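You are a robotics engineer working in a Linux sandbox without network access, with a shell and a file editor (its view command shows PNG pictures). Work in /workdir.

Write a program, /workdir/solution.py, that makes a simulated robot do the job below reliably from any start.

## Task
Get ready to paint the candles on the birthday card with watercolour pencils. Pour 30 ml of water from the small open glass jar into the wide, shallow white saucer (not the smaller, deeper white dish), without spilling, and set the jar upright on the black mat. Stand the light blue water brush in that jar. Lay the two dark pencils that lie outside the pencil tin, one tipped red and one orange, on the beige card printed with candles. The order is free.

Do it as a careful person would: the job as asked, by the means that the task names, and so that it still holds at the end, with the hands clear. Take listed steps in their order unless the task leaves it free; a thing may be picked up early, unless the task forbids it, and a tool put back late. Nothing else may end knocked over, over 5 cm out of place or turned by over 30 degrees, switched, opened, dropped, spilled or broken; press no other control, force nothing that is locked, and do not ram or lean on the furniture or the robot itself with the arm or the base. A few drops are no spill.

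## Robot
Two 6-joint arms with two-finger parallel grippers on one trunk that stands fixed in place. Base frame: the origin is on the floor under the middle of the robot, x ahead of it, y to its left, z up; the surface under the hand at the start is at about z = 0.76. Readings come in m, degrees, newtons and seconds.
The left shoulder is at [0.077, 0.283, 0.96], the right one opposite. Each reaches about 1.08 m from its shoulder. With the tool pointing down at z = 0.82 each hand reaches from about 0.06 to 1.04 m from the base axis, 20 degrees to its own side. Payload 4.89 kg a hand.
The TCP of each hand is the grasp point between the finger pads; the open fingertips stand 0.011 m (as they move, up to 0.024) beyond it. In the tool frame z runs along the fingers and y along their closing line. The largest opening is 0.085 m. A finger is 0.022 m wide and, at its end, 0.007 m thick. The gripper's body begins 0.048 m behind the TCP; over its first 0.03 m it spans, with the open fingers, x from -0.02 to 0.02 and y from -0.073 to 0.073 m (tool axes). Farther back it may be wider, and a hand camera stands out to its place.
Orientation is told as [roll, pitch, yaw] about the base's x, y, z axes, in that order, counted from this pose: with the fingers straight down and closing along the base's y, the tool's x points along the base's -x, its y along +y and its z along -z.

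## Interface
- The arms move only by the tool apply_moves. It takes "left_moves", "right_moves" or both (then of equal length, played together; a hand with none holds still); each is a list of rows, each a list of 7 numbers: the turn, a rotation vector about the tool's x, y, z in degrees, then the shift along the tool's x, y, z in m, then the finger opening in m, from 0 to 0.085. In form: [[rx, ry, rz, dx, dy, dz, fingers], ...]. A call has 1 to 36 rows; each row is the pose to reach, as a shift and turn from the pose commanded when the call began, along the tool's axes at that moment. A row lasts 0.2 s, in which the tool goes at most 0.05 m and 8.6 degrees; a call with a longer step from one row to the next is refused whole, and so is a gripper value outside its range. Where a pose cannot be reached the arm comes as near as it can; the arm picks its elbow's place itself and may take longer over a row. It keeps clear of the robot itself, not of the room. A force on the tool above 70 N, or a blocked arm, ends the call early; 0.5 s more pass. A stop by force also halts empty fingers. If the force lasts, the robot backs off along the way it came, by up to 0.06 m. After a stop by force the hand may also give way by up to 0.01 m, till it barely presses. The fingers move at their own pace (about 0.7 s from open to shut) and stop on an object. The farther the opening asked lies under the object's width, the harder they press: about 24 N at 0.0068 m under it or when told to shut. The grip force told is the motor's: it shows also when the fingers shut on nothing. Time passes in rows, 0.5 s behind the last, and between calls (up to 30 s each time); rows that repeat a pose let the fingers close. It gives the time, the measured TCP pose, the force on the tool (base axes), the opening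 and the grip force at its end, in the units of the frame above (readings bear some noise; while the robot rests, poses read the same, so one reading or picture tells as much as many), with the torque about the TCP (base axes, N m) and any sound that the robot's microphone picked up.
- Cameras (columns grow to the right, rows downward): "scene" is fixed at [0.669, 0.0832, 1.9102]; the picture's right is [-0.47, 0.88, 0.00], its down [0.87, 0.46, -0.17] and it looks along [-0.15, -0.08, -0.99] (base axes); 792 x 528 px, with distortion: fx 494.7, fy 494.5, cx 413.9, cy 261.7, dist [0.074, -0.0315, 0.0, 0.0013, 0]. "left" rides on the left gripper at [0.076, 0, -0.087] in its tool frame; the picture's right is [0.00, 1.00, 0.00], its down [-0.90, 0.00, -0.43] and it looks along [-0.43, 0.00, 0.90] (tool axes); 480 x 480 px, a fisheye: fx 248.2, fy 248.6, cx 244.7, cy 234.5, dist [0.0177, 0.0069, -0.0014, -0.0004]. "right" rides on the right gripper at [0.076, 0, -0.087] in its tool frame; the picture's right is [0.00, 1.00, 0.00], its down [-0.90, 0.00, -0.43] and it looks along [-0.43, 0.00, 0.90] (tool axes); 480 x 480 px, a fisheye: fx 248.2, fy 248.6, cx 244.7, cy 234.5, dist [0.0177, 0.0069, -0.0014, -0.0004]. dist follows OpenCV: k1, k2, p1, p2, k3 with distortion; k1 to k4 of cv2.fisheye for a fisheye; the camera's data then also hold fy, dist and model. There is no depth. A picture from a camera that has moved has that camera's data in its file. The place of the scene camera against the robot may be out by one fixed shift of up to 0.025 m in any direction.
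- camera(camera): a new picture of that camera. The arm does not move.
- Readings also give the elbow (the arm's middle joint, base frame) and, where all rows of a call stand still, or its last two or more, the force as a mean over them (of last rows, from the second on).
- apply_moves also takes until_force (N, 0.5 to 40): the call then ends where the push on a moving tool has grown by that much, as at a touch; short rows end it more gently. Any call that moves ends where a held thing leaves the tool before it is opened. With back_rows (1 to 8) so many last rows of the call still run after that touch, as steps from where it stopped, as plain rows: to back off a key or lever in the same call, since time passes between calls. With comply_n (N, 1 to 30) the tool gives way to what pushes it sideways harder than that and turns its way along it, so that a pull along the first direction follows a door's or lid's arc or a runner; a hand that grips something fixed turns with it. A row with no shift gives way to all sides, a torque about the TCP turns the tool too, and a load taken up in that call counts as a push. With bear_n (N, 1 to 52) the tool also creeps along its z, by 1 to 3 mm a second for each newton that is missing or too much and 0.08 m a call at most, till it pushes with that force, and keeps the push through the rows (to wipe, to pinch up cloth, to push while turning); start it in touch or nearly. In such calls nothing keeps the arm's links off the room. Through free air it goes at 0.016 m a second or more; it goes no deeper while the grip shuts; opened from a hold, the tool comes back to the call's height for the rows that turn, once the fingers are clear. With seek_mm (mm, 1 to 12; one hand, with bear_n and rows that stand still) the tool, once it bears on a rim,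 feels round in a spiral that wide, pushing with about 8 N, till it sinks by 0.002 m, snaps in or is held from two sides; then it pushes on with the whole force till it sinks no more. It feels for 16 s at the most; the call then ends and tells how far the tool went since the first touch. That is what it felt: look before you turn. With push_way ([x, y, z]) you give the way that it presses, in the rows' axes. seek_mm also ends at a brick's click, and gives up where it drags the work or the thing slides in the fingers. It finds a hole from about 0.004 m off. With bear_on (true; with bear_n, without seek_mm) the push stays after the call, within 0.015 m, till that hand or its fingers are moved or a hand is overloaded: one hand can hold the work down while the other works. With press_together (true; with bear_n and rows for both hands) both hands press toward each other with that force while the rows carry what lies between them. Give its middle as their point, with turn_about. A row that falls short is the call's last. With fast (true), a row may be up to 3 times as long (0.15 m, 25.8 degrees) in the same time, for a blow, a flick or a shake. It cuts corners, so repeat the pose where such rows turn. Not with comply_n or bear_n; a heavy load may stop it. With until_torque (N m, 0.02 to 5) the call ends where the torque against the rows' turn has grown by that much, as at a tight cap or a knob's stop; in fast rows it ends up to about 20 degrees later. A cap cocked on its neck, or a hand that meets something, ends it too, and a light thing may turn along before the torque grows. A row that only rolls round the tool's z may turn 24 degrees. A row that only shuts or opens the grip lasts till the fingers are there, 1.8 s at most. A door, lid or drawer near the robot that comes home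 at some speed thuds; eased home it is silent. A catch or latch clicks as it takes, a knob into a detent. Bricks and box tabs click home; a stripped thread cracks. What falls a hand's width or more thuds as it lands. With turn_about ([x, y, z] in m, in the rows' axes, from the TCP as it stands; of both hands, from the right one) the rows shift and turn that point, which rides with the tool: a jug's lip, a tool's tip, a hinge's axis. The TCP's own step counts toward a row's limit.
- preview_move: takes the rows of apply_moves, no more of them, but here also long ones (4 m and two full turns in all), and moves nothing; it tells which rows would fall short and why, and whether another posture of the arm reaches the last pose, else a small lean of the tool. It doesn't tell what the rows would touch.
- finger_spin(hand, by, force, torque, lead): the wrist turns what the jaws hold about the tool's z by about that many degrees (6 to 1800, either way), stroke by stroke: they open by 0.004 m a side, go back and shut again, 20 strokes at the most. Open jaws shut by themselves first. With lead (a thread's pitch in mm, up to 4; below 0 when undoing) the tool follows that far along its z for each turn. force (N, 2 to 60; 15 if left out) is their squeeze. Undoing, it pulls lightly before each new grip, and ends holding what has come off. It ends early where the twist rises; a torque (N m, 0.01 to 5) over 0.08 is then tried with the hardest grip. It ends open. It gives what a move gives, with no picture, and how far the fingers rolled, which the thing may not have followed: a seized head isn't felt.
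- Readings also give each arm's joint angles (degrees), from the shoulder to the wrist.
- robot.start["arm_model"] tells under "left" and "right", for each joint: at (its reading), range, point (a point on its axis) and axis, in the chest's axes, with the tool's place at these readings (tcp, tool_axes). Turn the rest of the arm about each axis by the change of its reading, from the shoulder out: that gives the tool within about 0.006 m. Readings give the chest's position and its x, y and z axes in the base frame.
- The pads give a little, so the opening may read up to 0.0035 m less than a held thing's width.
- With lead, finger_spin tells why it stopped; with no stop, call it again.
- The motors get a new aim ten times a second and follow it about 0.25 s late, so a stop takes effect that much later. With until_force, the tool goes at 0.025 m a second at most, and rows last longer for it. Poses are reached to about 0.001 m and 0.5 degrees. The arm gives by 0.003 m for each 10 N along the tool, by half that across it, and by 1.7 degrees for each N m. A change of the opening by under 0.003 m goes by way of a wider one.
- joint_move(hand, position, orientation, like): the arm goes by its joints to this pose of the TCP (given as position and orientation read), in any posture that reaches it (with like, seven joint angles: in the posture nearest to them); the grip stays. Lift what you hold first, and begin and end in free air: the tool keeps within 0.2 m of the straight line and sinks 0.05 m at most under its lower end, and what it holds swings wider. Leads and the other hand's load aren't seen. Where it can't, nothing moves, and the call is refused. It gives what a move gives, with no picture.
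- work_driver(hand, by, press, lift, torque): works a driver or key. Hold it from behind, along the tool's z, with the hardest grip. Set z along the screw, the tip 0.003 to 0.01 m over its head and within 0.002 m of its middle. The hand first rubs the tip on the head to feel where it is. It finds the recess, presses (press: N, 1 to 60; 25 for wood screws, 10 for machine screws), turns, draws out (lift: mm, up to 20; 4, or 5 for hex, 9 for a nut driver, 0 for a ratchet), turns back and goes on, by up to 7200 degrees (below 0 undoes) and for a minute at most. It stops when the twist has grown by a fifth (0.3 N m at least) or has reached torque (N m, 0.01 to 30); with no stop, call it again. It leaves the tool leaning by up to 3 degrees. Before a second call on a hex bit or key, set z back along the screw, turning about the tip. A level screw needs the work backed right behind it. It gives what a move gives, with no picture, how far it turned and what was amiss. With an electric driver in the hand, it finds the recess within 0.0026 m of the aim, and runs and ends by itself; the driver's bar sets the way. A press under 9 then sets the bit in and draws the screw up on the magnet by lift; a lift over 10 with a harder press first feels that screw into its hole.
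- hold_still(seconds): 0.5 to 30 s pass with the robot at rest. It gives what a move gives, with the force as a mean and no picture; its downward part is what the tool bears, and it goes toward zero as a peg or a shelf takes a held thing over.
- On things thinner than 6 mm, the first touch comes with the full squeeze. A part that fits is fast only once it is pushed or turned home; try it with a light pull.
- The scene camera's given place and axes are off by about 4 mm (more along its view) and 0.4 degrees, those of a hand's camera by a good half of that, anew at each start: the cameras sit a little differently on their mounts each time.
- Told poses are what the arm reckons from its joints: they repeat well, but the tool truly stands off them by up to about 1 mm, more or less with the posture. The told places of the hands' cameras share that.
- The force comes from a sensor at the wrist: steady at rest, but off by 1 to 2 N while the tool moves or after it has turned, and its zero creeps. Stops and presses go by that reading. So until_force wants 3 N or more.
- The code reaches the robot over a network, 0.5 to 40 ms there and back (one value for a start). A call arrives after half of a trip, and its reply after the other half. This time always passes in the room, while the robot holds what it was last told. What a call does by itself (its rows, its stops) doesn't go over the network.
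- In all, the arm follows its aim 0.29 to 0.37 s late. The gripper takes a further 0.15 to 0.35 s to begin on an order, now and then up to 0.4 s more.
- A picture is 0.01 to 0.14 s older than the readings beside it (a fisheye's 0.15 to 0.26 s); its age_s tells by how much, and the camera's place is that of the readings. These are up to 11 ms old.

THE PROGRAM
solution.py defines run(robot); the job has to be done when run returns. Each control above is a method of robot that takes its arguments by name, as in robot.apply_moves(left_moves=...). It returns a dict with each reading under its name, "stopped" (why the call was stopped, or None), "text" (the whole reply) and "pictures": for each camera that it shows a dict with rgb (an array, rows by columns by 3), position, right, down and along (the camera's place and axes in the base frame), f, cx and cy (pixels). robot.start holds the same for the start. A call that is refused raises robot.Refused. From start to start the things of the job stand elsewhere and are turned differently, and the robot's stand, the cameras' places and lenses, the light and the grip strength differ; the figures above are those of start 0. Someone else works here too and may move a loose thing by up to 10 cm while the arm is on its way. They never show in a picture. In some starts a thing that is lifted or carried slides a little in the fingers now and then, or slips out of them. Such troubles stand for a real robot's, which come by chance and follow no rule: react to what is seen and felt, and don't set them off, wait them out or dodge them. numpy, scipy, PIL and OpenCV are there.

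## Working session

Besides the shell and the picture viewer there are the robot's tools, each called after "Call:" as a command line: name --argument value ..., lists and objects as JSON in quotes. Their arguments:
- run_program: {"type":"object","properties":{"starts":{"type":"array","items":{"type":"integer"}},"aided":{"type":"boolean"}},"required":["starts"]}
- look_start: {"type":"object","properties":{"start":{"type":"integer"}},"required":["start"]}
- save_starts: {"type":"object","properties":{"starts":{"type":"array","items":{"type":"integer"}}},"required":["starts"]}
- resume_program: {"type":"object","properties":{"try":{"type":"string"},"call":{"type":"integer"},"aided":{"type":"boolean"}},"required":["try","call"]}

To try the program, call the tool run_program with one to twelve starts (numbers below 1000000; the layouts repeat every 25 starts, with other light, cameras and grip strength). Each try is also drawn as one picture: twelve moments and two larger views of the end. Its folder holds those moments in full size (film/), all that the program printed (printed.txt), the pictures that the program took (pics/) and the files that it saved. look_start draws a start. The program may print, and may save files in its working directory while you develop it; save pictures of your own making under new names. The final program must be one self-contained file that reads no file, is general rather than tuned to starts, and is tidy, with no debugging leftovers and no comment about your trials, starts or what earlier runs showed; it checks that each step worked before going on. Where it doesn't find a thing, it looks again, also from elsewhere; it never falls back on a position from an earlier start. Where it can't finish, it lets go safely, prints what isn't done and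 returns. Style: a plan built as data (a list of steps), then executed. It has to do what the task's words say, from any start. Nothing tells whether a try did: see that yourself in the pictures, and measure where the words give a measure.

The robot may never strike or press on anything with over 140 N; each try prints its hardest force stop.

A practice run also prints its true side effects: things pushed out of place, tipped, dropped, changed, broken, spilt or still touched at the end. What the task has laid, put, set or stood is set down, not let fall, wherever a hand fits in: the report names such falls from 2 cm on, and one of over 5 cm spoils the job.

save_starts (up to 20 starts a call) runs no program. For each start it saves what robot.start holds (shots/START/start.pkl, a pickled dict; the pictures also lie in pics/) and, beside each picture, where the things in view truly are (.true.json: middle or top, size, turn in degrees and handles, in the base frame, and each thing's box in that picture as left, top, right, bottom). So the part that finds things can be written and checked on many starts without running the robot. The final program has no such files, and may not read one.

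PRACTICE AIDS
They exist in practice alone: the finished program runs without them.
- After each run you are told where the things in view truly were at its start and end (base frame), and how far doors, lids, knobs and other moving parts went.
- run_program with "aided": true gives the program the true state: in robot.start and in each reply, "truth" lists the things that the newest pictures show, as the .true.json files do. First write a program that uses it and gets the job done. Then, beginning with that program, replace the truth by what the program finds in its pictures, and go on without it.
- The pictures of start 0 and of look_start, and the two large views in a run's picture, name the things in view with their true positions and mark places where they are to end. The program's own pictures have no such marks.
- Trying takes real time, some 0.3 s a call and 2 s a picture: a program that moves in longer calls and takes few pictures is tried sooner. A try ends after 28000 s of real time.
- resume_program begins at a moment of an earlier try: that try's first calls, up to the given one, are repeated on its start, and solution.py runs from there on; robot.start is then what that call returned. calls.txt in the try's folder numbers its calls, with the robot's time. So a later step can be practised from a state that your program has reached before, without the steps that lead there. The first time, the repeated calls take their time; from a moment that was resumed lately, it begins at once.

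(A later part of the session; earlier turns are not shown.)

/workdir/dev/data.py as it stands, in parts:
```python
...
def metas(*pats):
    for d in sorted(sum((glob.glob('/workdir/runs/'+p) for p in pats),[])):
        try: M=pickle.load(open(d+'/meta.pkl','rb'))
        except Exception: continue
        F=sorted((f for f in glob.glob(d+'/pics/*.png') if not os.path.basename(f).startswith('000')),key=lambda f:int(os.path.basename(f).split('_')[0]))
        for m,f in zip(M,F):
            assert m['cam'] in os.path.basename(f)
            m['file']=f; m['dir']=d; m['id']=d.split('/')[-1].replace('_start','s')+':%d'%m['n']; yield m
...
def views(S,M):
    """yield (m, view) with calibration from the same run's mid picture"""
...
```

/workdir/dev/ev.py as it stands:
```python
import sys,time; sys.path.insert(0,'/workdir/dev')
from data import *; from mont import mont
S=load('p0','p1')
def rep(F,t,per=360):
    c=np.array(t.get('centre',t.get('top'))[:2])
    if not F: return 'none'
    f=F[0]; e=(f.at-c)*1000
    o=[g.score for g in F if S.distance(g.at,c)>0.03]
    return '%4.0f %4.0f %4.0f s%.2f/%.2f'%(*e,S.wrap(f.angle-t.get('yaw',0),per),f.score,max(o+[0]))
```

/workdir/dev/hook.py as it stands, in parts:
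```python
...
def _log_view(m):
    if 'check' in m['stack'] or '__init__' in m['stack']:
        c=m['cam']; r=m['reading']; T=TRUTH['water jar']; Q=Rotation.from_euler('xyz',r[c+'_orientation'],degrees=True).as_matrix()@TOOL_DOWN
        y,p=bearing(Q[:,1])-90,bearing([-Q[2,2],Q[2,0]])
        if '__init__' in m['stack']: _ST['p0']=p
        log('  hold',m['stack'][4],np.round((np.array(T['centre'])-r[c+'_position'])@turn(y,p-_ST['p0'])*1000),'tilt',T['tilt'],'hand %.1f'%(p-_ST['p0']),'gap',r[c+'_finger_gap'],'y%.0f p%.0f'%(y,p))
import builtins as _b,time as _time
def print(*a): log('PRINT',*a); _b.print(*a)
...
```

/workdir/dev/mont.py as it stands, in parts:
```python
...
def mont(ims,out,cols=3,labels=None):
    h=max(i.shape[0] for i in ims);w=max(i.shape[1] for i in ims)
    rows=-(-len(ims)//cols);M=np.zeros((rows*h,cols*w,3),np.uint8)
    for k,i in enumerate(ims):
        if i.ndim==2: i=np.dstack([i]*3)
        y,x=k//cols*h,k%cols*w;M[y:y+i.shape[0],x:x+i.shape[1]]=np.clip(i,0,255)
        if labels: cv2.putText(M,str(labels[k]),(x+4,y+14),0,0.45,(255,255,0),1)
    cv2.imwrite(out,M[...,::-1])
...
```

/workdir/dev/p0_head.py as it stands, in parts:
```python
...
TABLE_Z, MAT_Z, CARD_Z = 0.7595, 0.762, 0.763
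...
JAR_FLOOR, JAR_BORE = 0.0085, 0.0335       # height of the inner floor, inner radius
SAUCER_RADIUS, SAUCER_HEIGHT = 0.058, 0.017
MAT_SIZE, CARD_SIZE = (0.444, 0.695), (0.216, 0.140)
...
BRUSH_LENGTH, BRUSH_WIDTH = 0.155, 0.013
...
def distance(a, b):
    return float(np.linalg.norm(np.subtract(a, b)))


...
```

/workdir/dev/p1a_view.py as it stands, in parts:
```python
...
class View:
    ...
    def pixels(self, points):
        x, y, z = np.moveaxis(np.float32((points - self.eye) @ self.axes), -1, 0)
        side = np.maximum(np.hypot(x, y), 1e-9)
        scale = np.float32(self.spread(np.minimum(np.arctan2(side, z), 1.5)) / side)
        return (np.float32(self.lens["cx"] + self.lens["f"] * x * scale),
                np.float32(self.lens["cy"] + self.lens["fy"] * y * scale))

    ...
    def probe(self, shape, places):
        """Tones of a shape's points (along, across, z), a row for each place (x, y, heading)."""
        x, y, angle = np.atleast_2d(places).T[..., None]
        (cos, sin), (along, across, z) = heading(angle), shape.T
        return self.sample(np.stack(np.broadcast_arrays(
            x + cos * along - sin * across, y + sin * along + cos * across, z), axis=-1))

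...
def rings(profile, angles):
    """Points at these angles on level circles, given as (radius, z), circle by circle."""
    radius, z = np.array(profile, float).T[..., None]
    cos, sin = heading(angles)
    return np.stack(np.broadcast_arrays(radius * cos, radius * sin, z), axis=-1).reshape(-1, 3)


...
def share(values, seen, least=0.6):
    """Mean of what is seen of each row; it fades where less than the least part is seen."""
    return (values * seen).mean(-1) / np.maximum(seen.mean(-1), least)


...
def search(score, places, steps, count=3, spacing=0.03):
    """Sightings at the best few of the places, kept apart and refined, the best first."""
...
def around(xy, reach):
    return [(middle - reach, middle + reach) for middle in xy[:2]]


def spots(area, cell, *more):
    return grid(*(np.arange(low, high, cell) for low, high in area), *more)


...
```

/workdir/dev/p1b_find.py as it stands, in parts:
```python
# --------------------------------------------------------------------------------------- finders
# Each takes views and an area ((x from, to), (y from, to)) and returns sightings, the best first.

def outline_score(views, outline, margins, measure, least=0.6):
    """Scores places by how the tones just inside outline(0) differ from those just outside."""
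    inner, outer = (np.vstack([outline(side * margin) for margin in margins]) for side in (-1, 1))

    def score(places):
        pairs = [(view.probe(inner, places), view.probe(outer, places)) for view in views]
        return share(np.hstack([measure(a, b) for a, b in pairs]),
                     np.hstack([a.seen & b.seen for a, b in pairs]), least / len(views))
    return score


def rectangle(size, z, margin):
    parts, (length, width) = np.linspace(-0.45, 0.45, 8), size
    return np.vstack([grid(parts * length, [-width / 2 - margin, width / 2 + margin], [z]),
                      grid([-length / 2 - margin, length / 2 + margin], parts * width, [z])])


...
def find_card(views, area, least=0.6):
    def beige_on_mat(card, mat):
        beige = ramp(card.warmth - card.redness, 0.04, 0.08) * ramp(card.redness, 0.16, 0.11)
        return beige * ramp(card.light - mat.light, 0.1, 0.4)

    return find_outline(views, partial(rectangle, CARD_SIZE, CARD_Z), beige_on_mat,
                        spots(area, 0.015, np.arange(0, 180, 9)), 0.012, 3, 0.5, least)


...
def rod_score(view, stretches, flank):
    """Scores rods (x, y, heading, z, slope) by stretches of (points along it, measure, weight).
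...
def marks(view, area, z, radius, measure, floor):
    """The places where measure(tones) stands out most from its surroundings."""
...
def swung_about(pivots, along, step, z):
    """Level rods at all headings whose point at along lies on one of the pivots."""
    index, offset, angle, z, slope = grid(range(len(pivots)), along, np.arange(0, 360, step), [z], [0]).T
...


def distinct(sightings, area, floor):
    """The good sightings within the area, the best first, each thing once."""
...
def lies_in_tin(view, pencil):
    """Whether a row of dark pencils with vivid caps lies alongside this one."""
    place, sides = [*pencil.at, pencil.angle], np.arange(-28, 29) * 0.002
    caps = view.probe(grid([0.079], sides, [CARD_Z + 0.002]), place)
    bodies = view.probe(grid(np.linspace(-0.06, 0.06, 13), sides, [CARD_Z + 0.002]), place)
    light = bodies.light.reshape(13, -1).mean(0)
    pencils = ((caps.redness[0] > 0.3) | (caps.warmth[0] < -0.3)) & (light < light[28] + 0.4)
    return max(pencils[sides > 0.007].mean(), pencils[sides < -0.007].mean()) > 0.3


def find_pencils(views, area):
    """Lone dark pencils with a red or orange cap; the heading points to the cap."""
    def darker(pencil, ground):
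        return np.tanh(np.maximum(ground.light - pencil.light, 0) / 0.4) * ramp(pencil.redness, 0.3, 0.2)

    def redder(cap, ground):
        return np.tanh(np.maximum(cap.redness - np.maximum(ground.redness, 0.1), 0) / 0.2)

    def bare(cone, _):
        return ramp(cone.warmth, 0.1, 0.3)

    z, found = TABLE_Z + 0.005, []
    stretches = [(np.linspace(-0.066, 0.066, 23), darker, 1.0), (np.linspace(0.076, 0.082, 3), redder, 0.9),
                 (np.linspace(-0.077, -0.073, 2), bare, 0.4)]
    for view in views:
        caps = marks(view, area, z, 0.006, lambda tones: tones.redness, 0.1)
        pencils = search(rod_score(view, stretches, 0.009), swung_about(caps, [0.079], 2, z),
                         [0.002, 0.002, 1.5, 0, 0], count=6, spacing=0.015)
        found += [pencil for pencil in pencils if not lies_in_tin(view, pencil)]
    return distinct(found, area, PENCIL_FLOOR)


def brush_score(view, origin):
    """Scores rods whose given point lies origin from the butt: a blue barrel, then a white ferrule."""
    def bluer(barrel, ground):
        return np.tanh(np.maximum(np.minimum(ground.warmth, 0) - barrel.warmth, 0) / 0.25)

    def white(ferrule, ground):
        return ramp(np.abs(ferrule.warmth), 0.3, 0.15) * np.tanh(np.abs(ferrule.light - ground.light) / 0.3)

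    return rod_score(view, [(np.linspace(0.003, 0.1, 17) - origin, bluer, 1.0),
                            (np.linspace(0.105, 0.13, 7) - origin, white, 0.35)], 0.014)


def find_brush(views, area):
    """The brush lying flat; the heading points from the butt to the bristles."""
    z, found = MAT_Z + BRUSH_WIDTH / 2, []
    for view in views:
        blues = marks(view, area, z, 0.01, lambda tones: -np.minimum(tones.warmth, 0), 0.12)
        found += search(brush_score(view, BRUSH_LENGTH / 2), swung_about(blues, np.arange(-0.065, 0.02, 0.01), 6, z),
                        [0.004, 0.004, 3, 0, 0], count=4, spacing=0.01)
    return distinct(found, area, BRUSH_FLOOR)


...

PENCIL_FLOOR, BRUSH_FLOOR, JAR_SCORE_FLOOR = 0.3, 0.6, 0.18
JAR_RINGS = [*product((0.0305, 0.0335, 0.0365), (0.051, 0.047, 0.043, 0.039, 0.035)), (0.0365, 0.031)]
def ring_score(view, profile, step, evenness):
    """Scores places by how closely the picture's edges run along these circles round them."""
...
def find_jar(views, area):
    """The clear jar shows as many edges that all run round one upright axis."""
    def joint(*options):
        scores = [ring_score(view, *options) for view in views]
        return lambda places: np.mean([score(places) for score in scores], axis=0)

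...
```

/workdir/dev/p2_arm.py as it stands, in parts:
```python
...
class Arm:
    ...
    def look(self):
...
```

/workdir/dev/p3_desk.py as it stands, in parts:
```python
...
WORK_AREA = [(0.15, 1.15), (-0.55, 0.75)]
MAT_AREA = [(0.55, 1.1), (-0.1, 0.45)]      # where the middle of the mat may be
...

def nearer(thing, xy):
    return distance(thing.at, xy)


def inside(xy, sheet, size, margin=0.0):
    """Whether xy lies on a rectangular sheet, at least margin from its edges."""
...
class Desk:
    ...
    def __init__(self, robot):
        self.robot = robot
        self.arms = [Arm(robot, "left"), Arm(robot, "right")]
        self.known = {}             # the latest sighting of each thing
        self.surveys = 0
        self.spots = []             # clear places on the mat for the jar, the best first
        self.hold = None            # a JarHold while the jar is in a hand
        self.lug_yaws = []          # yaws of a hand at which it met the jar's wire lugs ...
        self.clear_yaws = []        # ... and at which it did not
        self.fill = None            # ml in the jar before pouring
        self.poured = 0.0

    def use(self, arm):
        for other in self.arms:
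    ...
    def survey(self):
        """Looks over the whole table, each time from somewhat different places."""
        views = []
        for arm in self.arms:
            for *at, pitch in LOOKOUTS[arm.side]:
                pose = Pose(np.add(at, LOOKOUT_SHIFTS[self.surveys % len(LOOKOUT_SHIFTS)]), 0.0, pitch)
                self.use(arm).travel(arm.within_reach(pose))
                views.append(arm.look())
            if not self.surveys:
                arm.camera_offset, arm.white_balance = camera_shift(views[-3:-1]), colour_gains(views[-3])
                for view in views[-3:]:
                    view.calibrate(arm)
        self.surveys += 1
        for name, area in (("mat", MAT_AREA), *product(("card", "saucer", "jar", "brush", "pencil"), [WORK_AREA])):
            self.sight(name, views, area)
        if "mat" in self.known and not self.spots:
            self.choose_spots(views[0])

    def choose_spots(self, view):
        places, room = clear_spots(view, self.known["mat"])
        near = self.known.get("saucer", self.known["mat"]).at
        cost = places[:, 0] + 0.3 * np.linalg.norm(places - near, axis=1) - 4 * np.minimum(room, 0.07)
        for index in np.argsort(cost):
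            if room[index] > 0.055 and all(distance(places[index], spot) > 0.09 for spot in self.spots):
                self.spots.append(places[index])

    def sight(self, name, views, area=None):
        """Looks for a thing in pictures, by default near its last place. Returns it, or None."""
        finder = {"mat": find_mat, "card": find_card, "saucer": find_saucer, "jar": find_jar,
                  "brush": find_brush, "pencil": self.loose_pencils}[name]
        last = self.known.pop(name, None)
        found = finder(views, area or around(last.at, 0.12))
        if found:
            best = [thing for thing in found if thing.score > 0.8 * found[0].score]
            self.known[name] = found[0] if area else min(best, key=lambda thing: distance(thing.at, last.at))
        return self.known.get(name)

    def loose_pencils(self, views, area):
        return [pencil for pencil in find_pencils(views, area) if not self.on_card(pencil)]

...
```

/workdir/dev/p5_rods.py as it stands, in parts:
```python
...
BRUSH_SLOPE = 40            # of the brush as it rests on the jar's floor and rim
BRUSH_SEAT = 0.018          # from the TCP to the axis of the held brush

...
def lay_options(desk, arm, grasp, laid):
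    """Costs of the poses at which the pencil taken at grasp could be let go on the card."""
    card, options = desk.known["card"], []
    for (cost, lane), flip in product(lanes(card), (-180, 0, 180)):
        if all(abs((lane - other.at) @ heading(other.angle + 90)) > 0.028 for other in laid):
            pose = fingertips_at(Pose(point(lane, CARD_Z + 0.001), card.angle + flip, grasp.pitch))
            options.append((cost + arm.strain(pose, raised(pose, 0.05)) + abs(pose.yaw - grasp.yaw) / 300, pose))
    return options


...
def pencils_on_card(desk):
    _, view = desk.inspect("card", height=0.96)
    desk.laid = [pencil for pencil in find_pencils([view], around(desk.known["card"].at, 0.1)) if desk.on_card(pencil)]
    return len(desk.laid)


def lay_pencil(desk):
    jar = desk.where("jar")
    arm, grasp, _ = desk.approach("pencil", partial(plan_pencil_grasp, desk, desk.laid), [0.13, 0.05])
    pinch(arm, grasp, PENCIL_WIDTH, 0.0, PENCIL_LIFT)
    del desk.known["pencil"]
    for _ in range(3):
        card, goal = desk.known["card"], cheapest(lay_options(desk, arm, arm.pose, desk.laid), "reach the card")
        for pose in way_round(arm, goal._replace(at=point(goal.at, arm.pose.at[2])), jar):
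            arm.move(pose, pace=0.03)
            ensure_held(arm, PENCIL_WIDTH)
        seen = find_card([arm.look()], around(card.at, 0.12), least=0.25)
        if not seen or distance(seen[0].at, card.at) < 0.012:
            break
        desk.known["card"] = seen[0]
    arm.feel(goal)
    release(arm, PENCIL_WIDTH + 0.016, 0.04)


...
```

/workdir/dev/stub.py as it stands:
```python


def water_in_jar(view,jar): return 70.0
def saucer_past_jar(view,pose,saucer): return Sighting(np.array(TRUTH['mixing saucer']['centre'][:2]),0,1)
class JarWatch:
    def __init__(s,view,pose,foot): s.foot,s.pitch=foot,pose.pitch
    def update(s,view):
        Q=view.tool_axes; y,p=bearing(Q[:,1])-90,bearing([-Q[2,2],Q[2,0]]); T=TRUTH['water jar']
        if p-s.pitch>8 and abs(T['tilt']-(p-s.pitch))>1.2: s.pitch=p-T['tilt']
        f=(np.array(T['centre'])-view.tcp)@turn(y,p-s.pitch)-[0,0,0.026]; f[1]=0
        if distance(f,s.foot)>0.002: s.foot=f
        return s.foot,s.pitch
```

```bash
cd /workdir; python - <<'E'
s=open('dev/p1b_find.py').read()
s=s.replace("# Each takes views and an area","# Each takes a view and an area")
a=s.index("def outline_score"); b=s.index("def rectangle")
s=s[:a]+'''def outline_score(view, outline, margins, measure, least):
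    """Scores places by how the tones just inside outline(0) differ from those just outside."""
    inner, outer = (np.vstack([outline(side * margin) for margin in margins]) for side in (-1, 1))

    def score(places):
        thing, ground = view.probe(inner, places), view.probe(outer, places)
        return share(measure(thing, ground), thing.seen & ground.seen, least)
    return score


'''+s[b:]
s=s.replace("(views,","(view,")
s=s.replace('''    z, found = TABLE_Z + 0.005, []
''','''    z = TABLE_Z + 0.005
''')
a=s.index("    for view in views:\n        caps"); b=s.index("def brush_score")
s=s[:a]+'''    caps = marks(view, area, z, 0.006, lambda tones: tones.redness, 0.1)
    found = search(rod_score(view, stretches, 0.009), swung_about(caps, [0.079], 2, z),
                   [0.002, 0.002, 1.5, 0, 0], count=6, spacing=0.015)
    return [pencil for pencil in distinct(found, area, PENCIL_FLOOR) if not lies_in_tin(view, pencil)]


'''+s[b:]
a=s.index("    z, found = MAT_Z + BRUSH_WIDTH / 2, []"); b=s.index("    return distinct(found, area, BRUSH_FLOOR)")
s=s[:a]+'''    z = MAT_Z + BRUSH_WIDTH / 2
    blues = marks(view, area, z, 0.01, lambda tones: -np.minimum(tones.warmth, 0), 0.12)
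    found = search(brush_score(view, BRUSH_LENGTH / 2), swung_about(blues, np.arange(-0.065, 0.02, 0.01), 6, z),
                   [0.004, 0.004, 3, 0, 0], count=4, spacing=0.01)
'''+s[b:]
a=s.index("    def joint(*options)")
s=s[:a]+'''    rough = search(ring_score(view, JAR_RINGS[::3], 10, 1.0), spots(area, 0.005, [0]), [0.002, 0.002, 0])
    fine = ring_score(view, JAR_RINGS, 3, 0.0)
    return [jar._replace(at=search(fine, spots(around(jar.at, 0.006), 0.001, [0]), [0.0005, 0.0005, 0], 1)[0].at)
            for jar in rough if jar.score > JAR_SCORE_FLOOR]


'''
open('dev/p1b_find.py','w').write(s)
s=open('dev/p3_desk.py').read()
s=s.replace('''        found = finder(views, area or around(last.at, 0.12))
        if found:
''','''        found = [thing for view in views for thing in finder(view, area or around(last.at, 0.12))]
        if found:
            found.sort(key=lambda thing: -thing.score)
''').replace("loose_pencils(self, views, area)","loose_pencils(self, view, area)").replace("find_pencils(views, area)","find_pencils(view, area)")
s=s.replace('''def nearer(thing, xy):
    return distance(thing.at, xy)


''','').replace("        self.poured = 0.0\n","        self.poured = 0.0\n        self.laid = []              # the pencils seen on the card\n")
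open('dev/p3_desk.py','w').write(s)
s=open('dev/p5_rods.py').read()
s=s.replace("find_pencils([view],","find_pencils(view,").replace("find_card([arm.look()],","find_card(arm.look(),")
open('dev/p5_rods.py','w').write(s)
E
cat > dev/t.py <<'E'
from ev import *
S.JAR_SCORE_FLOOR=0.1
for d in ('007*','008*5','008*7','008*9'):
    V=list(views(S,[m for m in metas(d) if m['tag'] in ('near','mid','far')])); T=V[-1][0]['truth']; V=[v for m,v in V]; A=[(0.15, 1.15), (-0.55, 0.75)]
    for f,n,a in ((S.find_mat,'craft mat',[(0.55, 1.1), (-0.1, 0.45)]),(S.find_card,'birthday card',A),(S.find_saucer,'mixing saucer',A),(S.find_jar,'water jar',A),(S.find_brush,'water brush',A),(S.find_pencils,'scarlet pencil',A)):
        t=time.time(); C=[np.array(T[k].get('centre',T[k].get('top'))[:2]) for k in ([n] if 'pencil' not in n else [n,'orange pencil'])]; o=[]
        for v in V:
            F=f(v,a); e=[min(S.distance(g.at,c) for c in C) for g in F]
            o.append(' '.join(['%.2f(%.0f)'%(g.score,x*1000) for g,x in zip(F,e) if x<0.03][:1]+['F%.2f%s'%(g.score,np.round(g.at-T['craft mat']['top'][:2],2)) for g,x in zip(F,e) if x>=0.03][:1]))
        print(d,n[-6:],' | '.join(o),round(time.time()-t,1))
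E
python dev/t.py
```

```text
007* ft mat 0.66(7) | 0.78(4) | 0.76(3) | 0.69(9) | 0.77(4) | 0.71(2) 0.5
007* y card  | 0.88(4) | 0.95(2) | 0.65(7) F0.51[-0.04 -0.02] | 0.88(1) | 0.95(0) 4.1
007* saucer 0.83(13) | 0.92(6) |  | 0.93(9) | 0.99(5) | 0.73(6) 2.5
007* er jar F0.14[-0.18 -0.37] | 0.47(3) F0.30[0.22 0.1 ] | 0.51(1) F0.38[ 0.25 -0.33] | F0.19[-0.18 -0.4 ] | 0.30(8) F0.37[ 0.25 -0.36] | 0.36(2) F0.35[ 0.25 -0.35] 10.3
007*  brush  | 0.93(4) F0.71[-0.02  0.49] | 0.97(1) |  | 0.96(2) F0.70[-0.13 -0.12] | 0.97(3) F0.75[-0.13 -0.11] 0.8
007* pencil 0.98(2) |  | F0.37[ 0.28 -0.07] | 0.99(4) |  |  1.0
008*5 ft mat  | 0.73(5) | 0.67(3) | 0.67(11) | 0.76(8) | 0.61(6) 0.5
008*5 y card 0.73(4) F0.65[ 0.05 -0.08] | 0.93(4) | 0.95(2) F0.51[-0.05 -0.06] |  | 0.93(6) | 0.95(2) F0.54[-0.02 -0.06] 3.4
008*5 saucer 0.94(11) | 0.99(6) |  | 0.95(7) | 1.00(2) |  2.0
008*5 er jar F0.17[-0.16 -0.38] | 0.30(4) F0.32[0.23 0.1 ] | 0.49(1) F0.41[ 0.25 -0.34] | 0.31(5) F0.16[-0.17 -0.42] | 0.36(15) F0.41[ 0.25 -0.37] | 0.62(1) F0.38[ 0.25 -0.36] 8.8
008*5  brush F0.64[-0.16  0.4 ] | 0.97(2) F0.68[-0.13 -0.12] | F0.61[ 0.36 -0.67] |  | 0.96(2) F0.69[-0.13 -0.12] |  1.1
008*5 pencil 0.96(3) | F0.31[0.15 0.47] | F0.71[-0.07  0.21] | 0.98(2) | F0.30[-0.01 -0.64] | F0.30[ 0.28 -0.06] 1.1
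008*7 ft mat 0.77(12) | 0.74(7) | 0.71(4) | 0.69(5) | 0.73(6) | 0.68(6) 0.4
008*7 y card  | 0.94(4) | 0.95(3) F0.58[-0.03 -0.06] | 0.89(3) F0.61[-0.03 -0.02] | 0.95(2) F0.56[0.05 0.42] | 0.95(2) F0.54[-0.05 -0.07] 3.3
008*7 saucer 0.88(20) | 0.98(9) |  | 0.99(5) | 1.00(2) |  2.0
008*7 er jar F0.17[-0.13  0.61] | 0.27(3) F0.37[ 0.25 -0.33] | F0.22[ 0.24 -0.33] | 0.39(1) F0.12[-0.2  -0.54] | 0.37(14) F0.41[ 0.26 -0.36] | 0.52(2) F0.37[ 0.26 -0.35] 8.6
008*7  brush 0.62(25) F0.65[-0.14 -0.1 ] | 0.97(3) F0.67[-0.13 -0.12] | F0.64[ 0.32 -0.64] | 0.63(19) F0.69[-0.13 -0.12] | 0.97(1) F0.73[-0.13 -0.12] | F0.67[ 0.34 -0.62] 1.1
008*7 pencil 0.99(4) | F0.35[ 0.28 -0.05] | F0.43[ 0.28 -0.06] | 0.99(2) |  | F0.32[ 0.29 -0.07] 1.3
008*9 ft mat 0.67(8) | 0.79(6) | 0.71(6) | 0.60(6) | 0.79(5) |  0.4
008*9 y card 0.91(5) F0.70[ 0.05 -0.08] | 0.94(2) | 0.97(0) |  | 0.92(3) | 0.99(2) 3.1
008*9 saucer 0.95(6) | 1.00(4) |  | 0.94(5) | 1.00(1) |  2.0
008*9 er jar F0.23[-0.19 -0.09] | 0.45(3) F0.23[-0.15 -0.4 ] | 0.53(1) F0.43[ 0.26 -0.34] | 0.43(8) F0.21[-0.16 -0.42] | 0.46(3) F0.36[ 0.26 -0.37] | 0.54(3) F0.38[ 0.26 -0.36] 8.8
008*9  brush 0.97(4) | 0.97(1) | F0.71[ 0.37 -0.7 ] | 0.93(3) | 0.96(1) F0.68[-0.13 -0.12] | F0.63[ 0.38 -0.65] 1.1
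008*9 pencil 0.95(1) | F0.36[ 0.28 -0.07] | F0.36[ 0.29 -0.06] | 0.98(0) |  | F0.34[ 0.29 -0.07] 1.2
```

```bash
cd /workdir; python - <<'E'
s=open('dev/p1b_find.py').read()
s=s.replace("0.3, 0.6, 0.18","0.35, 0.8, 0.2").replace("0.012, 3, 0.5, least)","0.012, 3, 0.65, least)")
s=s.replace("((caps.redness[0] > 0.3) | (caps.warmth[0] < -0.3)) &","((caps.redness > 0.3) | (caps.warmth < -0.25) | ~caps.seen)[0] &")
open('dev/p1b_find.py','w').write(s)
s=open('dev/p3_desk.py').read()
a=s.index("        for name, area in ((\"mat\""); b=s.index("    def choose_spots")
s=s[:a]+'''        if "mat" not in self.known and not self.sight("mat", views, MAT_AREA):
            return
        on_mat = [(middle - size / 2, middle + size / 2) for middle, size in zip(self.known["mat"].at, MAT_SIZE)]
        for name in ("card", "jar", "brush"):
            self.sight(name, views, on_mat) or self.sight(name, views, WORK_AREA)
        for name in ("saucer", "pencil"):
            self.sight(name, views, WORK_AREA)
        if not self.spots:
            self.choose_spots(views[0])

'''+s[b:]
open('dev/p3_desk.py','w').write(s)
E
cat > dev/mk.sh <<'E'
#!/bin/bash
cd /workdir/dev; cat p0*.py p1*.py p2*.py p3*.py p4*.py p5*.py p6*.py $@ > ../solution.py; python -c "
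import ast;ast.parse(open('/workdir/solution.py').read())"; wc -l ../solution.py
E
chmod +x dev/mk.sh; dev/mk.sh stub.py hook.py
```

```text
1221 ../solution.py
```

Call:
run_program --starts '[9,1]' --aided true

```text
start 9: the program crashed; ended at 23 s after 14 calls; force stops 0; side effects: none; picture: runs/009_start9/film.png
truly, at the start (base frame, m): water jar middle [0.847, -0.047, 0.788], turned -30.0 degrees; mixing saucer middle [0.575, -0.19, 0.768], turned -90.0 degrees; craft mat top [0.738, 0.237, 0.762], turned -90.0 degrees; water brush middle [0.612, 0.173, 0.769], turned -88.0 degrees; scarlet pencil middle [0.33, 0.353, 0.763], turned -97.0 degrees; birthday card middle [0.75, 0.185, 0.763], its own corners [[0.631, 0.234, 0.763], [0.657, 0.096, 0.763], [0.869, 0.136, 0.763], [0.843, 0.273, 0.763]], 100% lying open; orange pencil middle [0.359, -0.109, 0.763], turned 175.0 degrees; cherry pencil middle [0.667, 0.447, 0.769], turned -119.0 degrees; magenta pencil middle [0.674, 0.443, 0.769], turned -119.0 degrees; crimson pencil middle [0.681, 0.44, 0.769], turned -119.0 degrees; yellow pencil middle [0.645, 0.46, 0.769], turned -119.0 degrees; violet pencil middle [0.688, 0.435, 0.769], turned -119.0 degrees; lemon pencil middle [0.638, 0.464, 0.769], turned -119.0 degrees; indigo pencil middle [0.695, 0.431, 0.769], turned -119.0 degrees; cobalt pencil middle [0.704, 0.429, 0.769], turned -119.0 degrees; navy pencil middle [0.71, 0.423, 0.769], turned -119.0 degrees
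truly, at the end (base frame, m): water jar middle [0.847, -0.047, 0.788], turned -30.0 degrees; mixing saucer middle [0.575, -0.19, 0.768], turned -90.0 degrees; craft mat top [0.738, 0.237, 0.762], turned -90.0 degrees; water brush middle [0.612, 0.173, 0.769], turned -88.0 degrees; scarlet pencil middle [0.33, 0.353, 0.763], turned -97.0 degrees; birthday card middle [0.75, 0.185, 0.763], its own corners [[0.631, 0.234, 0.763], [0.657, 0.096, 0.763], [0.869, 0.136, 0.763], [0.843, 0.273, 0.763]], 100% lying open; orange pencil middle [0.359, -0.109, 0.763], turned 175.0 degrees; brush cap middle [0.55, -0.057, 0.768], turned 10.0 degrees; lemon pencil middle [0.638, 0.464, 0.769], turned -119.0 degrees; yellow pencil middle [0.645, 0.46, 0.769], turned -119.0 degrees; sponge middle [0.56, -0.32, 0.776]; cherry pencil middle [0.667, 0.447, 0.769], turned -119.0 degrees; scrap paper middle [0.691, 0.008, 0.763], its own corners [[0.59, 0.088, 0.763], [0.577, -0.052, 0.763], [0.793, -0.071, 0.763], [0.805, 0.068, 0.763]], 100% lying open; magenta pencil middle [0.674, 0.443, 0.769], turned -119.0 degrees; crimson pencil middle [0.681, 0.44, 0.769], turned -119.0 degrees; pencil tin lid middle [0.625, 0.715, 0.763], turned -86.0 degrees
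truly, parts that move: small spray bottle trigger turns from 0 (shut) to 20 (open) degrees: -0 at the start, -0 to -0 on the way, -0 at the end; heat tool switch slides from 0 (shut) to 12 (open) mm: 0 at the start, 0 to 0 on the way, 0 at the end
Traceback (most recent call last):
  File "solution.py", line 1221, in run
    _run(_Spy(robot))
    ~~~~^^^^^^^^^^^^^
  File "solution.py", line 1155, in run
    undone = execute(make_plan(), desk)
  File "solution.py", line 1148, in execute
    if step in failed or any(need in undone for need in step.needs) or not achieve(desk, step):
                                                                           ~~~~~~~^^^^^^^^^^^^
  File "solution.py", line 1138, in achieve
    attempt(desk, step.action)
    ~~~~~~~^^^^^^^^^^^^^^^^^^^
  File "solution.py", line 1125, in attempt
    return work(desk)
  File "solution.py", line 653, in survey
    if "mat" not in self.known and not self.sight("mat", views, MAT_AREA):
                                       ~~~~~~~~~~^^^^^^^^^^^^^^^^^^^^^^^^
  File "solution.py", line 1216, in _s
    log('sight',name,len(views),'NONE' if not r else '%s %.0f s%.2f err %.0f'%(np.round(r.at,3),r.angle,r.score,1000*min([distance(r.at,(TRUTH[n].get('centre') or TRUTH[n]['top'])[:2]) for n in ns if n in TRUTH]+[9])),'%.1fs'%(_time.time()-t))
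    ~~~^^^^^^^^^^^^^^^^^^^^^^^^^^^^^^^^^^^^^^^^^^^^^^^^^^^^^^^^^^^^^^^^^^^^^^^^^^^^^^^^^^^^^^^^^^^^^^^^^^^^^^^^^^^^^^^^^^^^^^^^^^^^^^^^^^^^^^^^^^^^^^^^^^^^^^^^^^^^^^^^^^^^^^^^^^^^^^^^^^^^^^^^^^^^^^^^^^^^^^^^^^^^^^^^^^^^^^^^^^^^^^^^^^^^^^^^^^^^
  File "solution.py", line 1179, in log
    with open('log.txt','a') as f: print('%3d %6.1f'%(_ST['n'],_ST['last']['t']),*[np.round(x,4) if isinstance(x,(np.ndarray,float)) else x for x in a],file=f)
                                   ~~~~~^^^^^^^^^^^^^^^^^^^^^^^^^^^^^^^^^^^^^^^^^^^^^^^^^^^^^^^^^^^^^^^^^^^^^^^^^^^^^^^^^^^^^^^^^^^^^^^^^^^^^^^^^^^^^^^^^^^^^^^
TypeError: print() got an unexpected keyword argument 'file'

start 1: the program crashed; ended at 23 s after 14 calls; force stops 0; side effects: none; picture: runs/009_start1/film.png
truly, at the start (base frame, m): water jar middle [1.002, 0.062, 0.788], turned -106.0 degrees; mixing saucer middle [0.677, -0.128, 0.768], turned -91.0 degrees; craft mat top [0.838, 0.287, 0.762], turned -90.0 degrees; water brush middle [0.712, 0.222, 0.769], turned -84.0 degrees; scarlet pencil middle [0.415, 0.183, 0.763], turned -76.0 degrees; birthday card middle [0.85, 0.235, 0.763], its own corners [[0.731, 0.283, 0.763], [0.757, 0.146, 0.763], [0.969, 0.186, 0.763], [0.943, 0.323, 0.763]], 100% lying open; orange pencil middle [0.531, -0.062, 0.763], turned -38.0 degrees; sponge middle [0.66, -0.27, 0.776]; yellow pencil middle [0.745, 0.509, 0.769], turned -119.0 degrees; lemon pencil middle [0.738, 0.514, 0.769], turned -119.0 degrees; cherry pencil middle [0.767, 0.497, 0.769], turned -119.0 degrees; small spray bottle trigger middle [0.791, -0.48, 0.94], turned to -0.0 degrees (shut 0.0, open 20.0); magenta pencil middle [0.774, 0.493, 0.769], turned -119.0 degrees; crimson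 pencil middle [0.781, 0.49, 0.769], turned -119.0 degrees; violet pencil middle [0.788, 0.484, 0.769], turned -119.0 degrees; indigo pencil middle [0.795, 0.481, 0.769], turned -119.0 degrees
truly, at the end (base frame, m): water jar middle [1.002, 0.062, 0.788], turned -106.0 degrees; mixing saucer middle [0.677, -0.128, 0.768], turned -91.0 degrees; craft mat top [0.838, 0.287, 0.762], turned -90.0 degrees; water brush middle [0.712, 0.222, 0.769], turned -84.0 degrees; scarlet pencil middle [0.415, 0.183, 0.763], turned -76.0 degrees; birthday card middle [0.85, 0.235, 0.763], its own corners [[0.731, 0.283, 0.763], [0.757, 0.146, 0.763], [0.969, 0.186, 0.763], [0.943, 0.323, 0.763]], 100% lying open; orange pencil middle [0.531, -0.062, 0.763], turned -38.0 degrees; brush cap middle [0.65, -0.007, 0.768], turned 10.0 degrees; sponge middle [0.66, -0.27, 0.776]
truly, parts that move: small spray bottle trigger turns from 0 (shut) to 20 (open) degrees: -0 at the start, -0 to -0 on the way, -0 at the end; heat tool switch slides from 0 (shut) to 12 (open) mm: 0 at the start, 0 to 0 on the way, 0 at the end
Traceback (most recent call last):
  File "solution.py", line 1221, in run
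    _run(_Spy(robot))
    ~~~~^^^^^^^^^^^^^
  File "solution.py", line 1155, in run
    undone = execute(make_plan(), desk)
  File "solution.py", line 1148, in execute
    if step in failed or any(need in undone for need in step.needs) or not achieve(desk, step):
                                                                           ~~~~~~~^^^^^^^^^^^^
  File "solution.py", line 1138, in achieve
    attempt(desk, step.action)
    ~~~~~~~^^^^^^^^^^^^^^^^^^^
  File "solution.py", line 1125, in attempt
    return work(desk)
  File "solution.py", line 653, in survey
    if "mat" not in self.known and not self.sight("mat", views, MAT_AREA):
                                       ~~~~~~~~~~^^^^^^^^^^^^^^^^^^^^^^^^
  File "solution.py", line 1216, in _s
    log('sight',name,len(views),'NONE' if not r else '%s %.0f s%.2f err %.0f'%(np.round(r.at,3),r.angle,r.score,1000*min([distance(r.at,(TRUTH[n].get('centre') or TRUTH[n]['top'])[:2]) for n in ns if n in TRUTH]+[9])),'%.1fs'%(_time.time()-t))
    ~~~^^^^^^^^^^^^^^^^^^^^^^^^^^^^^^^^^^^^^^^^^^^^^^^^^^^^^^^^^^^^^^^^^^^^^^^^^^^^^^^^^^^^^^^^^^^^^^^^^^^^^^^^^^^^^^^^^^^^^^^^^^^^^^^^^^^^^^^^^^^^^^^^^^^^^^^^^^^^^^^^^^^^^^^^^^^^^^^^^^^^^^^^^^^^^^^^^^^^^^^^^^^^^^^^^^^^^^^^^^^^^^^^^^^^^^^^^^^^
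  File "solution.py", line 1179, in log
    with open('log.txt','a') as f: print('%3d %6.1f'%(_ST['n'],_ST['last']['t']),*[np.round(x,4) if isinstance(x,(np.ndarray,float)) else x for x in a],file=f)
                                   ~~~~~^^^^^^^^^^^^^^^^^^^^^^^^^^^^^^^^^^^^^^^^^^^^^^^^^^^^^^^^^^^^^^^^^^^^^^^^^^^^^^^^^^^^^^^^^^^^^^^^^^^^^^^^^^^^^^^^^^^^^^^
TypeError: print() got an unexpected keyword argument 'file'
```

```bash
cd /workdir; sed -i "s/as f: print('%3d/as f: _b.print('%3d/" dev/hook.py; dev/mk.sh stub.py hook.py; wc -l dev/p*.py; python -m pyflakes solution.py 2>&1 | head
```

```text
1221 ../solution.py
   69 dev/p0_head.py
  162 dev/p1a_view.py
  219 dev/p1b_find.py
  144 dev/p2_arm.py
  146 dev/p3_desk.py
  191 dev/p4_jar.py
  163 dev/p5_rods.py
   66 dev/p6_plan.py
 1160 total
python3.13: No module named pyflakes
```

Call:
run_program --starts '[9]' --aided true

```text
start 9: the program ran to its end; ended at 260 s after 178 calls; force stops 0; side effects: none; picture: runs/010_start9/film.png
truly, at the start (base frame, m): water jar middle [0.847, -0.047, 0.788], turned -30.0 degrees; mixing saucer middle [0.575, -0.19, 0.768], turned -90.0 degrees; craft mat top [0.738, 0.237, 0.762], turned -90.0 degrees; water brush middle [0.612, 0.173, 0.769], turned -88.0 degrees; scarlet pencil middle [0.33, 0.353, 0.763], turned -97.0 degrees; birthday card middle [0.75, 0.185, 0.763], its own corners [[0.631, 0.234, 0.763], [0.657, 0.096, 0.763], [0.869, 0.136, 0.763], [0.843, 0.273, 0.763]], 100% lying open; orange pencil middle [0.359, -0.109, 0.763], turned 175.0 degrees; cherry pencil middle [0.667, 0.447, 0.769], turned -119.0 degrees; magenta pencil middle [0.674, 0.443, 0.769], turned -119.0 degrees; crimson pencil middle [0.681,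 0.44, 0.769], turned -119.0 degrees; yellow pencil middle [0.645, 0.46, 0.769], turned -119.0 degrees; violet pencil middle [0.688, 0.435, 0.769], turned -119.0 degrees; lemon pencil middle [0.638, 0.464, 0.769], turned -119.0 degrees; indigo pencil middle [0.695, 0.431, 0.769], turned -119.0 degrees; cobalt pencil middle [0.704, 0.429, 0.769], turned -119.0 degrees; navy pencil middle [0.71, 0.423, 0.769], turned -119.0 degrees
truly, at the end (base frame, m): water jar middle [0.58, 0.288, 0.788], turned 0.0 degrees; mixing saucer middle [0.575, -0.19, 0.768], turned -90.0 degrees; craft mat top [0.738, 0.238, 0.762], turned -90.0 degrees; water brush middle [0.58, 0.317, 0.82], turned -63.0 degrees; scarlet pencil middle [0.745, 0.173, 0.767], turned -169.0 degrees; birthday card middle [0.739, 0.193, 0.763], its own corners [[0.62, 0.241, 0.763], [0.647, 0.104, 0.763], [0.859, 0.146, 0.763], [0.831, 0.283, 0.763]], 100% lying open; orange pencil middle [0.735, 0.209, 0.767], turned -170.0 degrees; small spray bottle trigger middle [0.691, -0.53, 0.94], turned to -0.0 degrees (shut 0.0, open 20.0); paint rag middle [0.565, -0.485, 0.762], its own corners [[0.495, -0.423, 0.76], [0.494, -0.43, 0.762], [0.498, -0.429, 0.764], [0.502, -0.425, 0.765]], 27% lying open; lemon pencil middle [0.638, 0.464, 0.769], turned -119.0 degrees; sponge middle [0.56, -0.32, 0.776]; yellow pencil middle [0.645, 0.46, 0.769], turned -119.0 degrees; small spray bottle middle [0.72, -0.54, 0.872], turned -20.0 degrees; cherry pencil middle [0.667, 0.447, 0.769], turned -119.0 degrees; magenta pencil middle [0.674, 0.443, 0.769], turned -119.0 degrees; crimson pencil middle [0.681, 0.44, 0.769], turned -119.0 degrees
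truly, parts that move: small spray bottle trigger turns from 0 (shut) to 20 (open) degrees: -0 at the start, -0 to -0 on the way, -0 at the end; heat tool switch slides from 0 (shut) to 12 (open) mm: 0 at the start, 0 to 0 on the way, 0 at the end
Done; about 30 ml poured.
```

```bash
cd /workdir; cat runs/010_start9/log.txt | cut -c1-150 | head -150
```

```text
 14   22.9 sight mat 6 [0.735 0.233] 0 s0.79 err 5 0.6s
 14   22.9 sight card 6 [0.752 0.184] 10 s1.00 err 2 1.2s
 14   22.9 sight jar 6 [ 0.847 -0.046] 0 s0.53 err 1 3.3s
 14   22.9 sight brush 6 [0.612 0.172] 86 s0.97 err 1 0.6s
 14   22.9 sight saucer 6 [ 0.574 -0.189] 0 s1.00 err 1 2.6s
 14   22.9 sight pencil 6 [0.33  0.353] -98 s0.95 err 0 1.4s
 16   35.2 sight saucer 1 [ 0.573 -0.19 ] 0 s0.76 err 2 0.0s
 18   38.2 sight jar 1 [ 0.848 -0.048] 0 s0.56 err 1 0.2s
 20   40.0 sight jar 1 [ 0.846 -0.047] 0 s0.46 err 1 0.1s
 24   47.1   hold achieve [1. 0. 5.] tilt 0 hand 0.0 gap 0.0737 y15 p-25
 26   49.0   hold attempt [0. 0. 5.] tilt 0 hand 0.0 gap 0.0737 y15 p-25
 28   50.5   hold attempt [ 0. -0.  5.] tilt 0 hand 0.0 gap 0.0737 y14 p-25
 30   52.0   hold attempt [ 1. -0.  4.] tilt 0 hand -0.0 gap 0.0737 y14 p-25
 32   53.5   hold attempt [1. 0. 5.] tilt 0 hand 0.3 gap 0.0737 y13 p-25
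 34   55.0   hold attempt [ 0. -0.  4.] tilt 0 hand 0.2 gap 0.0737 y13 p-25
 36   56.5   hold attempt [1. 1. 5.] tilt 0 hand 0.1 gap 0.0737 y12 p-25
 38   58.0   hold attempt [0. 0. 5.] tilt 0 hand 0.0 gap 0.0737 y12 p-25
 40   59.5   hold attempt [ 0. -0.  4.] tilt 0 hand 0.1 gap 0.0737 y11 p-25
 42   61.0   hold attempt [0. 1. 4.] tilt 0 hand 0.0 gap 0.0737 y10 p-25
 44   63.4   hold attempt [ 0. -0.  4.] tilt 15 hand 15.0 gap 0.0737 y10 p-10
 46   65.7   hold attempt [1. 1. 4.] tilt 30 hand 30.2 gap 0.0737 y10 p5
 48   69.6   hold attempt [1. 0. 4.] tilt 40 hand 40.0 gap 0.0737 y10 p15
 50   71.9   hold attempt [1. 0. 5.] tilt 45 hand 44.9 gap 0.0737 y10 p20
 52   73.4   hold attempt [1. 0. 5.] tilt 48 hand 47.5 gap 0.0737 y10 p23
 54   74.9   hold attempt [1. 0. 5.] tilt 50 hand 50.2 gap 0.0737 y10 p25
 56   78.5   hold achieve [1. 0. 4.] tilt 50 hand 50.1 gap 0.0737 y10 p25
 58   80.6   hold attempt [ 1. -1.  5.] tilt 37 hand 37.4 gap 0.0737 y10 p12
 60   82.7   hold attempt [ 1. -0.  5.] tilt 25 hand 25.1 gap 0.0737 y10 p0
 62   84.8   hold attempt [1. 0. 5.] tilt 13 hand 12.7 gap 0.0737 y10 p-12
 64   86.9   hold attempt [1. 0. 4.] tilt 0 hand 0.3 gap 0.0737 y10 p-25
 66   88.4   hold pour_water [1. 0. 4.] tilt 0 hand 0.1 gap 0.0737 y14 p-25
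 68   89.9   hold pour_water [ 0. -0.  4.] tilt 0 hand 0.2 gap 0.0737 y16 p-25
 70   91.4   hold pour_water [1. 1. 5.] tilt 0 hand 0.2 gap 0.0737 y20 p-25
 72   92.9   hold pour_water [1. 0. 4.] tilt 0 hand -0.0 gap 0.0737 y23 p-25
 74   94.4   hold pour_water [1. 1. 5.] tilt 0 hand 0.1 gap 0.0737 y26 p-25
 76   96.0   hold pour_water [1. 0. 4.] tilt 0 hand 0.3 gap 0.0737 y29 p-25
 78   97.4   hold pour_water [1. 0. 4.] tilt 0 hand -0.2 gap 0.0737 y32 p-25
 80   99.0   hold pour_water [ 0. -0.  5.] tilt 0 hand 0.1 gap 0.0737 y35 p-25
 82  100.5   hold pour_water [1. 0. 4.] tilt 0 hand 0.4 gap 0.0737 y39 p-25
 84  102.0   hold pour_water [ 1. -0.  5.] tilt 0 hand 0.2 gap 0.0737 y42 p-25
 86  103.5   hold pour_water [0. 0. 5.] tilt 0 hand 0.1 gap 0.0737 y45 p-25
 87  107.2 STOP stopped in row 15 (right hand): the force on the tool changed by as much as was asked; the commanded pose now lies on the row's line, 
 91  111.8 sight jar 1 [0.581 0.289] 0 s0.58 err 1 0.1s
 93  114.0 sight card 1 [0.751 0.184] 10 s0.95 err 1 0.1s
 97  125.5 sight pencil 1 [0.33  0.352] -96 s0.99 err 1 0.1s
 99  126.9 sight pencil 1 [0.329 0.352] -96 s0.98 err 1 0.1s
112  150.2 sight card 1 [0.749 0.186] 10 s0.91 err 2 0.1s
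114  151.3 sight card 1 [0.749 0.184] 10 s0.93 err 1 0.1s
127  170.8 sight card 6 [0.749 0.182] 10 s0.95 err 3 1.1s
127  170.8 sight jar 6 [0.579 0.289] 0 s0.75 err 2 2.5s
127  170.8 sight brush 6 [0.612 0.173] 86 s0.97 err 1 0.5s
127  170.8 sight saucer 6 [ 0.575 -0.187] 0 s1.00 err 3 1.9s
127  170.8 sight pencil 6 [ 0.359 -0.108] 174 s0.90 err 1 1.1s
131  188.5 sight pencil 1 [ 0.358 -0.111] 175 s1.00 err 2 0.1s
133  189.9 sight pencil 1 [ 0.358 -0.111] 175 s1.00 err 2 0.1s
146  212.3 sight card 1 [0.748 0.192] 12 s0.94 err 0 0.1s
148  214.7 sight jar 1 [0.578 0.289] 0 s0.53 err 2 0.1s
151  220.1 sight brush 1 [0.612 0.174] 87 s0.97 err 1 0.1s
153  221.5 sight brush 1 [0.612 0.173] 87 s0.97 err 0 0.1s
161  233.1 sight jar 1 [0.579 0.289] 0 s0.51 err 1 0.1s
169  249.7 sight jar 1 [0.579 0.288] 0 s0.49 err 1 0.1s
171  251.0 sight jar 1 [0.578 0.289] 0 s0.48 err 2 0.1s
173  253.3 sight card 1 [0.739 0.193] 11 s0.94 err 1 0.1s
175  254.4 sight card 1 [0.738 0.193] 11 s0.92 err 1 0.1s
177  256.8 sight jar 1 [0.58  0.287] 0 s0.48 err 1 0.1s
178  259.9 PRINT Done; about 30 ml poured.
```

```bash
cd /workdir; ls -l --time-style=full-iso runs/010_start9/pics/*.png | awk '{print substr($7,1,8),$9}' | sed 's/runs.*pics.//' | awk 'NR%6==0' | tr '\n' ' '
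cat > dev/t.py <<'E'
from ev import *
ims=[];lab=[]
M=[m for m in metas('007*','008*') if m['tag'] in('saucer','back')]+[m for m in metas('010*') if m['n'] in (16,42)]
for m,v in views(S,M):
    C=np.array(m['truth']['mixing saucer']['centre']); R=np.arange(0.03,0.075,0.00025); A=np.arange(0,360,0.75)
    P=S.rings([(r,S.TABLE_Z+0.017) for r in R],A).reshape(len(R),-1,3)+C*[1,1,0]
    im=cv2.remap(v.rgb,*v.pixels(P),cv2.INTER_LINEAR); im[112,::4]=(255,0,0); ims.append(im); lab.append(m['id']+m['tag'])
mont(ims,'/workdir/v/m.png',3,lab)
E
python dev/t.py
```

```text
00:00:00 009_left.png 00:00:00 025_right.png 00:00:00 042_right.png 00:00:00 056_right.png 00:00:00 070_right.png 00:00:00 084_right.png 00:00:00 097_right.png 00:00:00 118_left.png 00:00:00 143_left.png 00:00:00 168_left.png 00:00:00 190_left.png 
```

View /workdir/v/m.png

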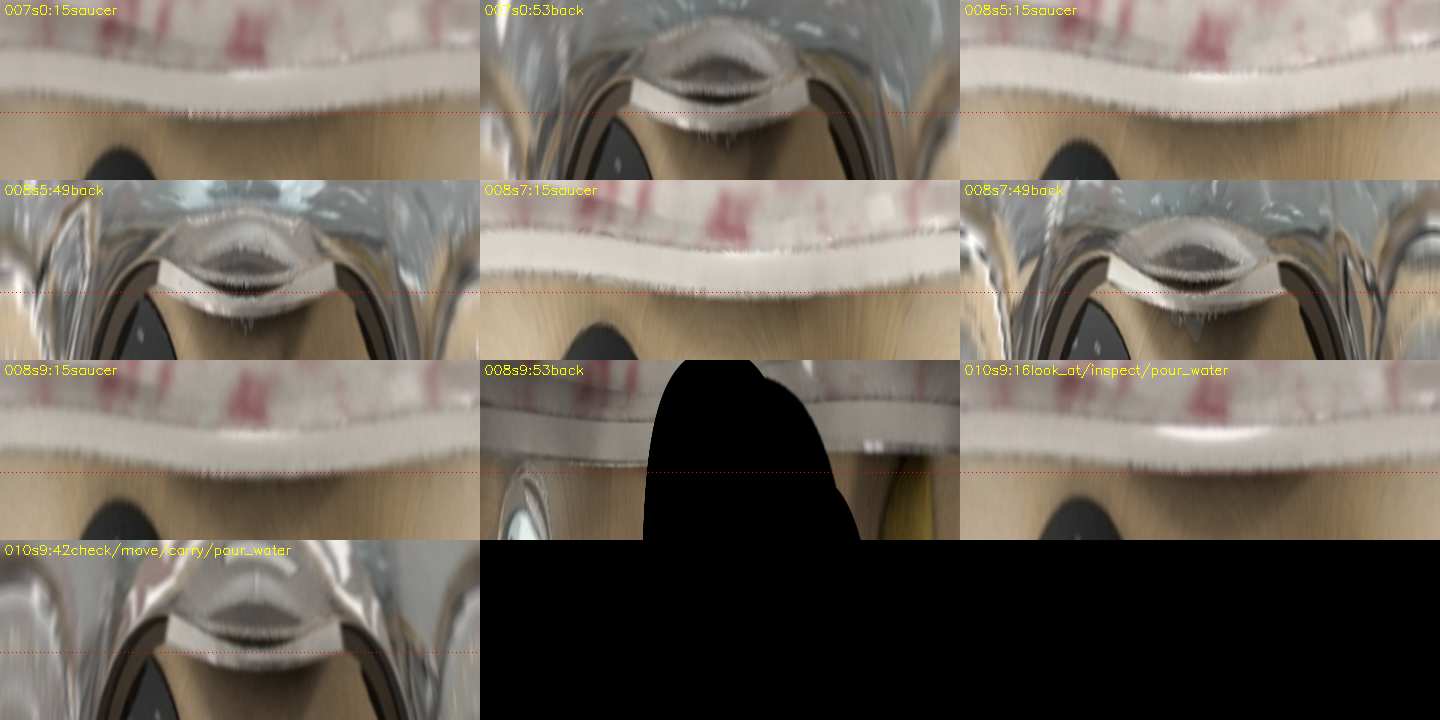

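```bash
cd /workdir; python - <<'E'
import re
def sub(f,*pairs):
    s=open('dev/'+f).read()
    for a,b in pairs:
        assert a in s,(f,a); s=s.replace(a,b)
    open('dev/'+f,'w').write(s)
open('dev/ed.py','w').write('''def sub(f,*pairs):
    s=open('/workdir/dev/'+f).read()
    for a,b in pairs:
        assert a in s,(f,a); s=s.replace(a,b)
    open('/workdir/dev/'+f,'w').write(s)
def cut(f,a,b,new):
    s=open('/workdir/dev/'+f).read(); i=s.index(a); j=s.index(b,i) if b else len(s)
    open('/workdir/dev/'+f,'w').write(s[:i]+new+s[j:])
''')
sub('p0_head.py',("0.058, 0.017","0.056, 0.014"))
sub('p5_rods.py',("CARD_Z + 0.001)","CARD_Z + 0.0025)"),("BRUSH_SEAT = 0.018 ","BRUSH_SEAT = 0.0195"),('''    del desk.known["pencil"]\n''','''    desk.next_pencil()\n'''))
sub('p3_desk.py',('''        for name in ("saucer", "pencil"):
            self.sight(name, views, WORK_AREA)
''','''        self.sight("saucer", views, WORK_AREA)
        self.pencils = [pencil for view in views for pencil in self.loose_pencils(view, WORK_AREA)]
        self.next_pencil()
'''),('''    def loose_pencils(''','''    def next_pencil(self):
        """Turns to the likeliest of the pencils from the last survey that have not been tried."""
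        self.known.pop("pencil", None)
        if self.pencils:
            best = self.known["pencil"] = max(self.pencils, key=lambda pencil: pencil.score)
            self.pencils = [pencil for pencil in self.pencils if distance(pencil.at, best.at) > 0.02]

    def loose_pencils('''),("        self.laid = []  ","        self.pencils = []           # other sightings of loose pencils\n        self.laid = []  "))
sub('hook.py',("_b.print('%3d %6.1f'%(_ST['n'],_ST['last']['t'])","_b.print('%3d %5.1f %4.0f'%(_ST['n'],_ST['last']['t'],_time.time()-_ST.setdefault('t0',_time.time()))"),("m['stack'][4]","m['stack'][2]"))
E
dev/mk.sh stub.py hook.py
```

```text
1230 ../solution.py
```

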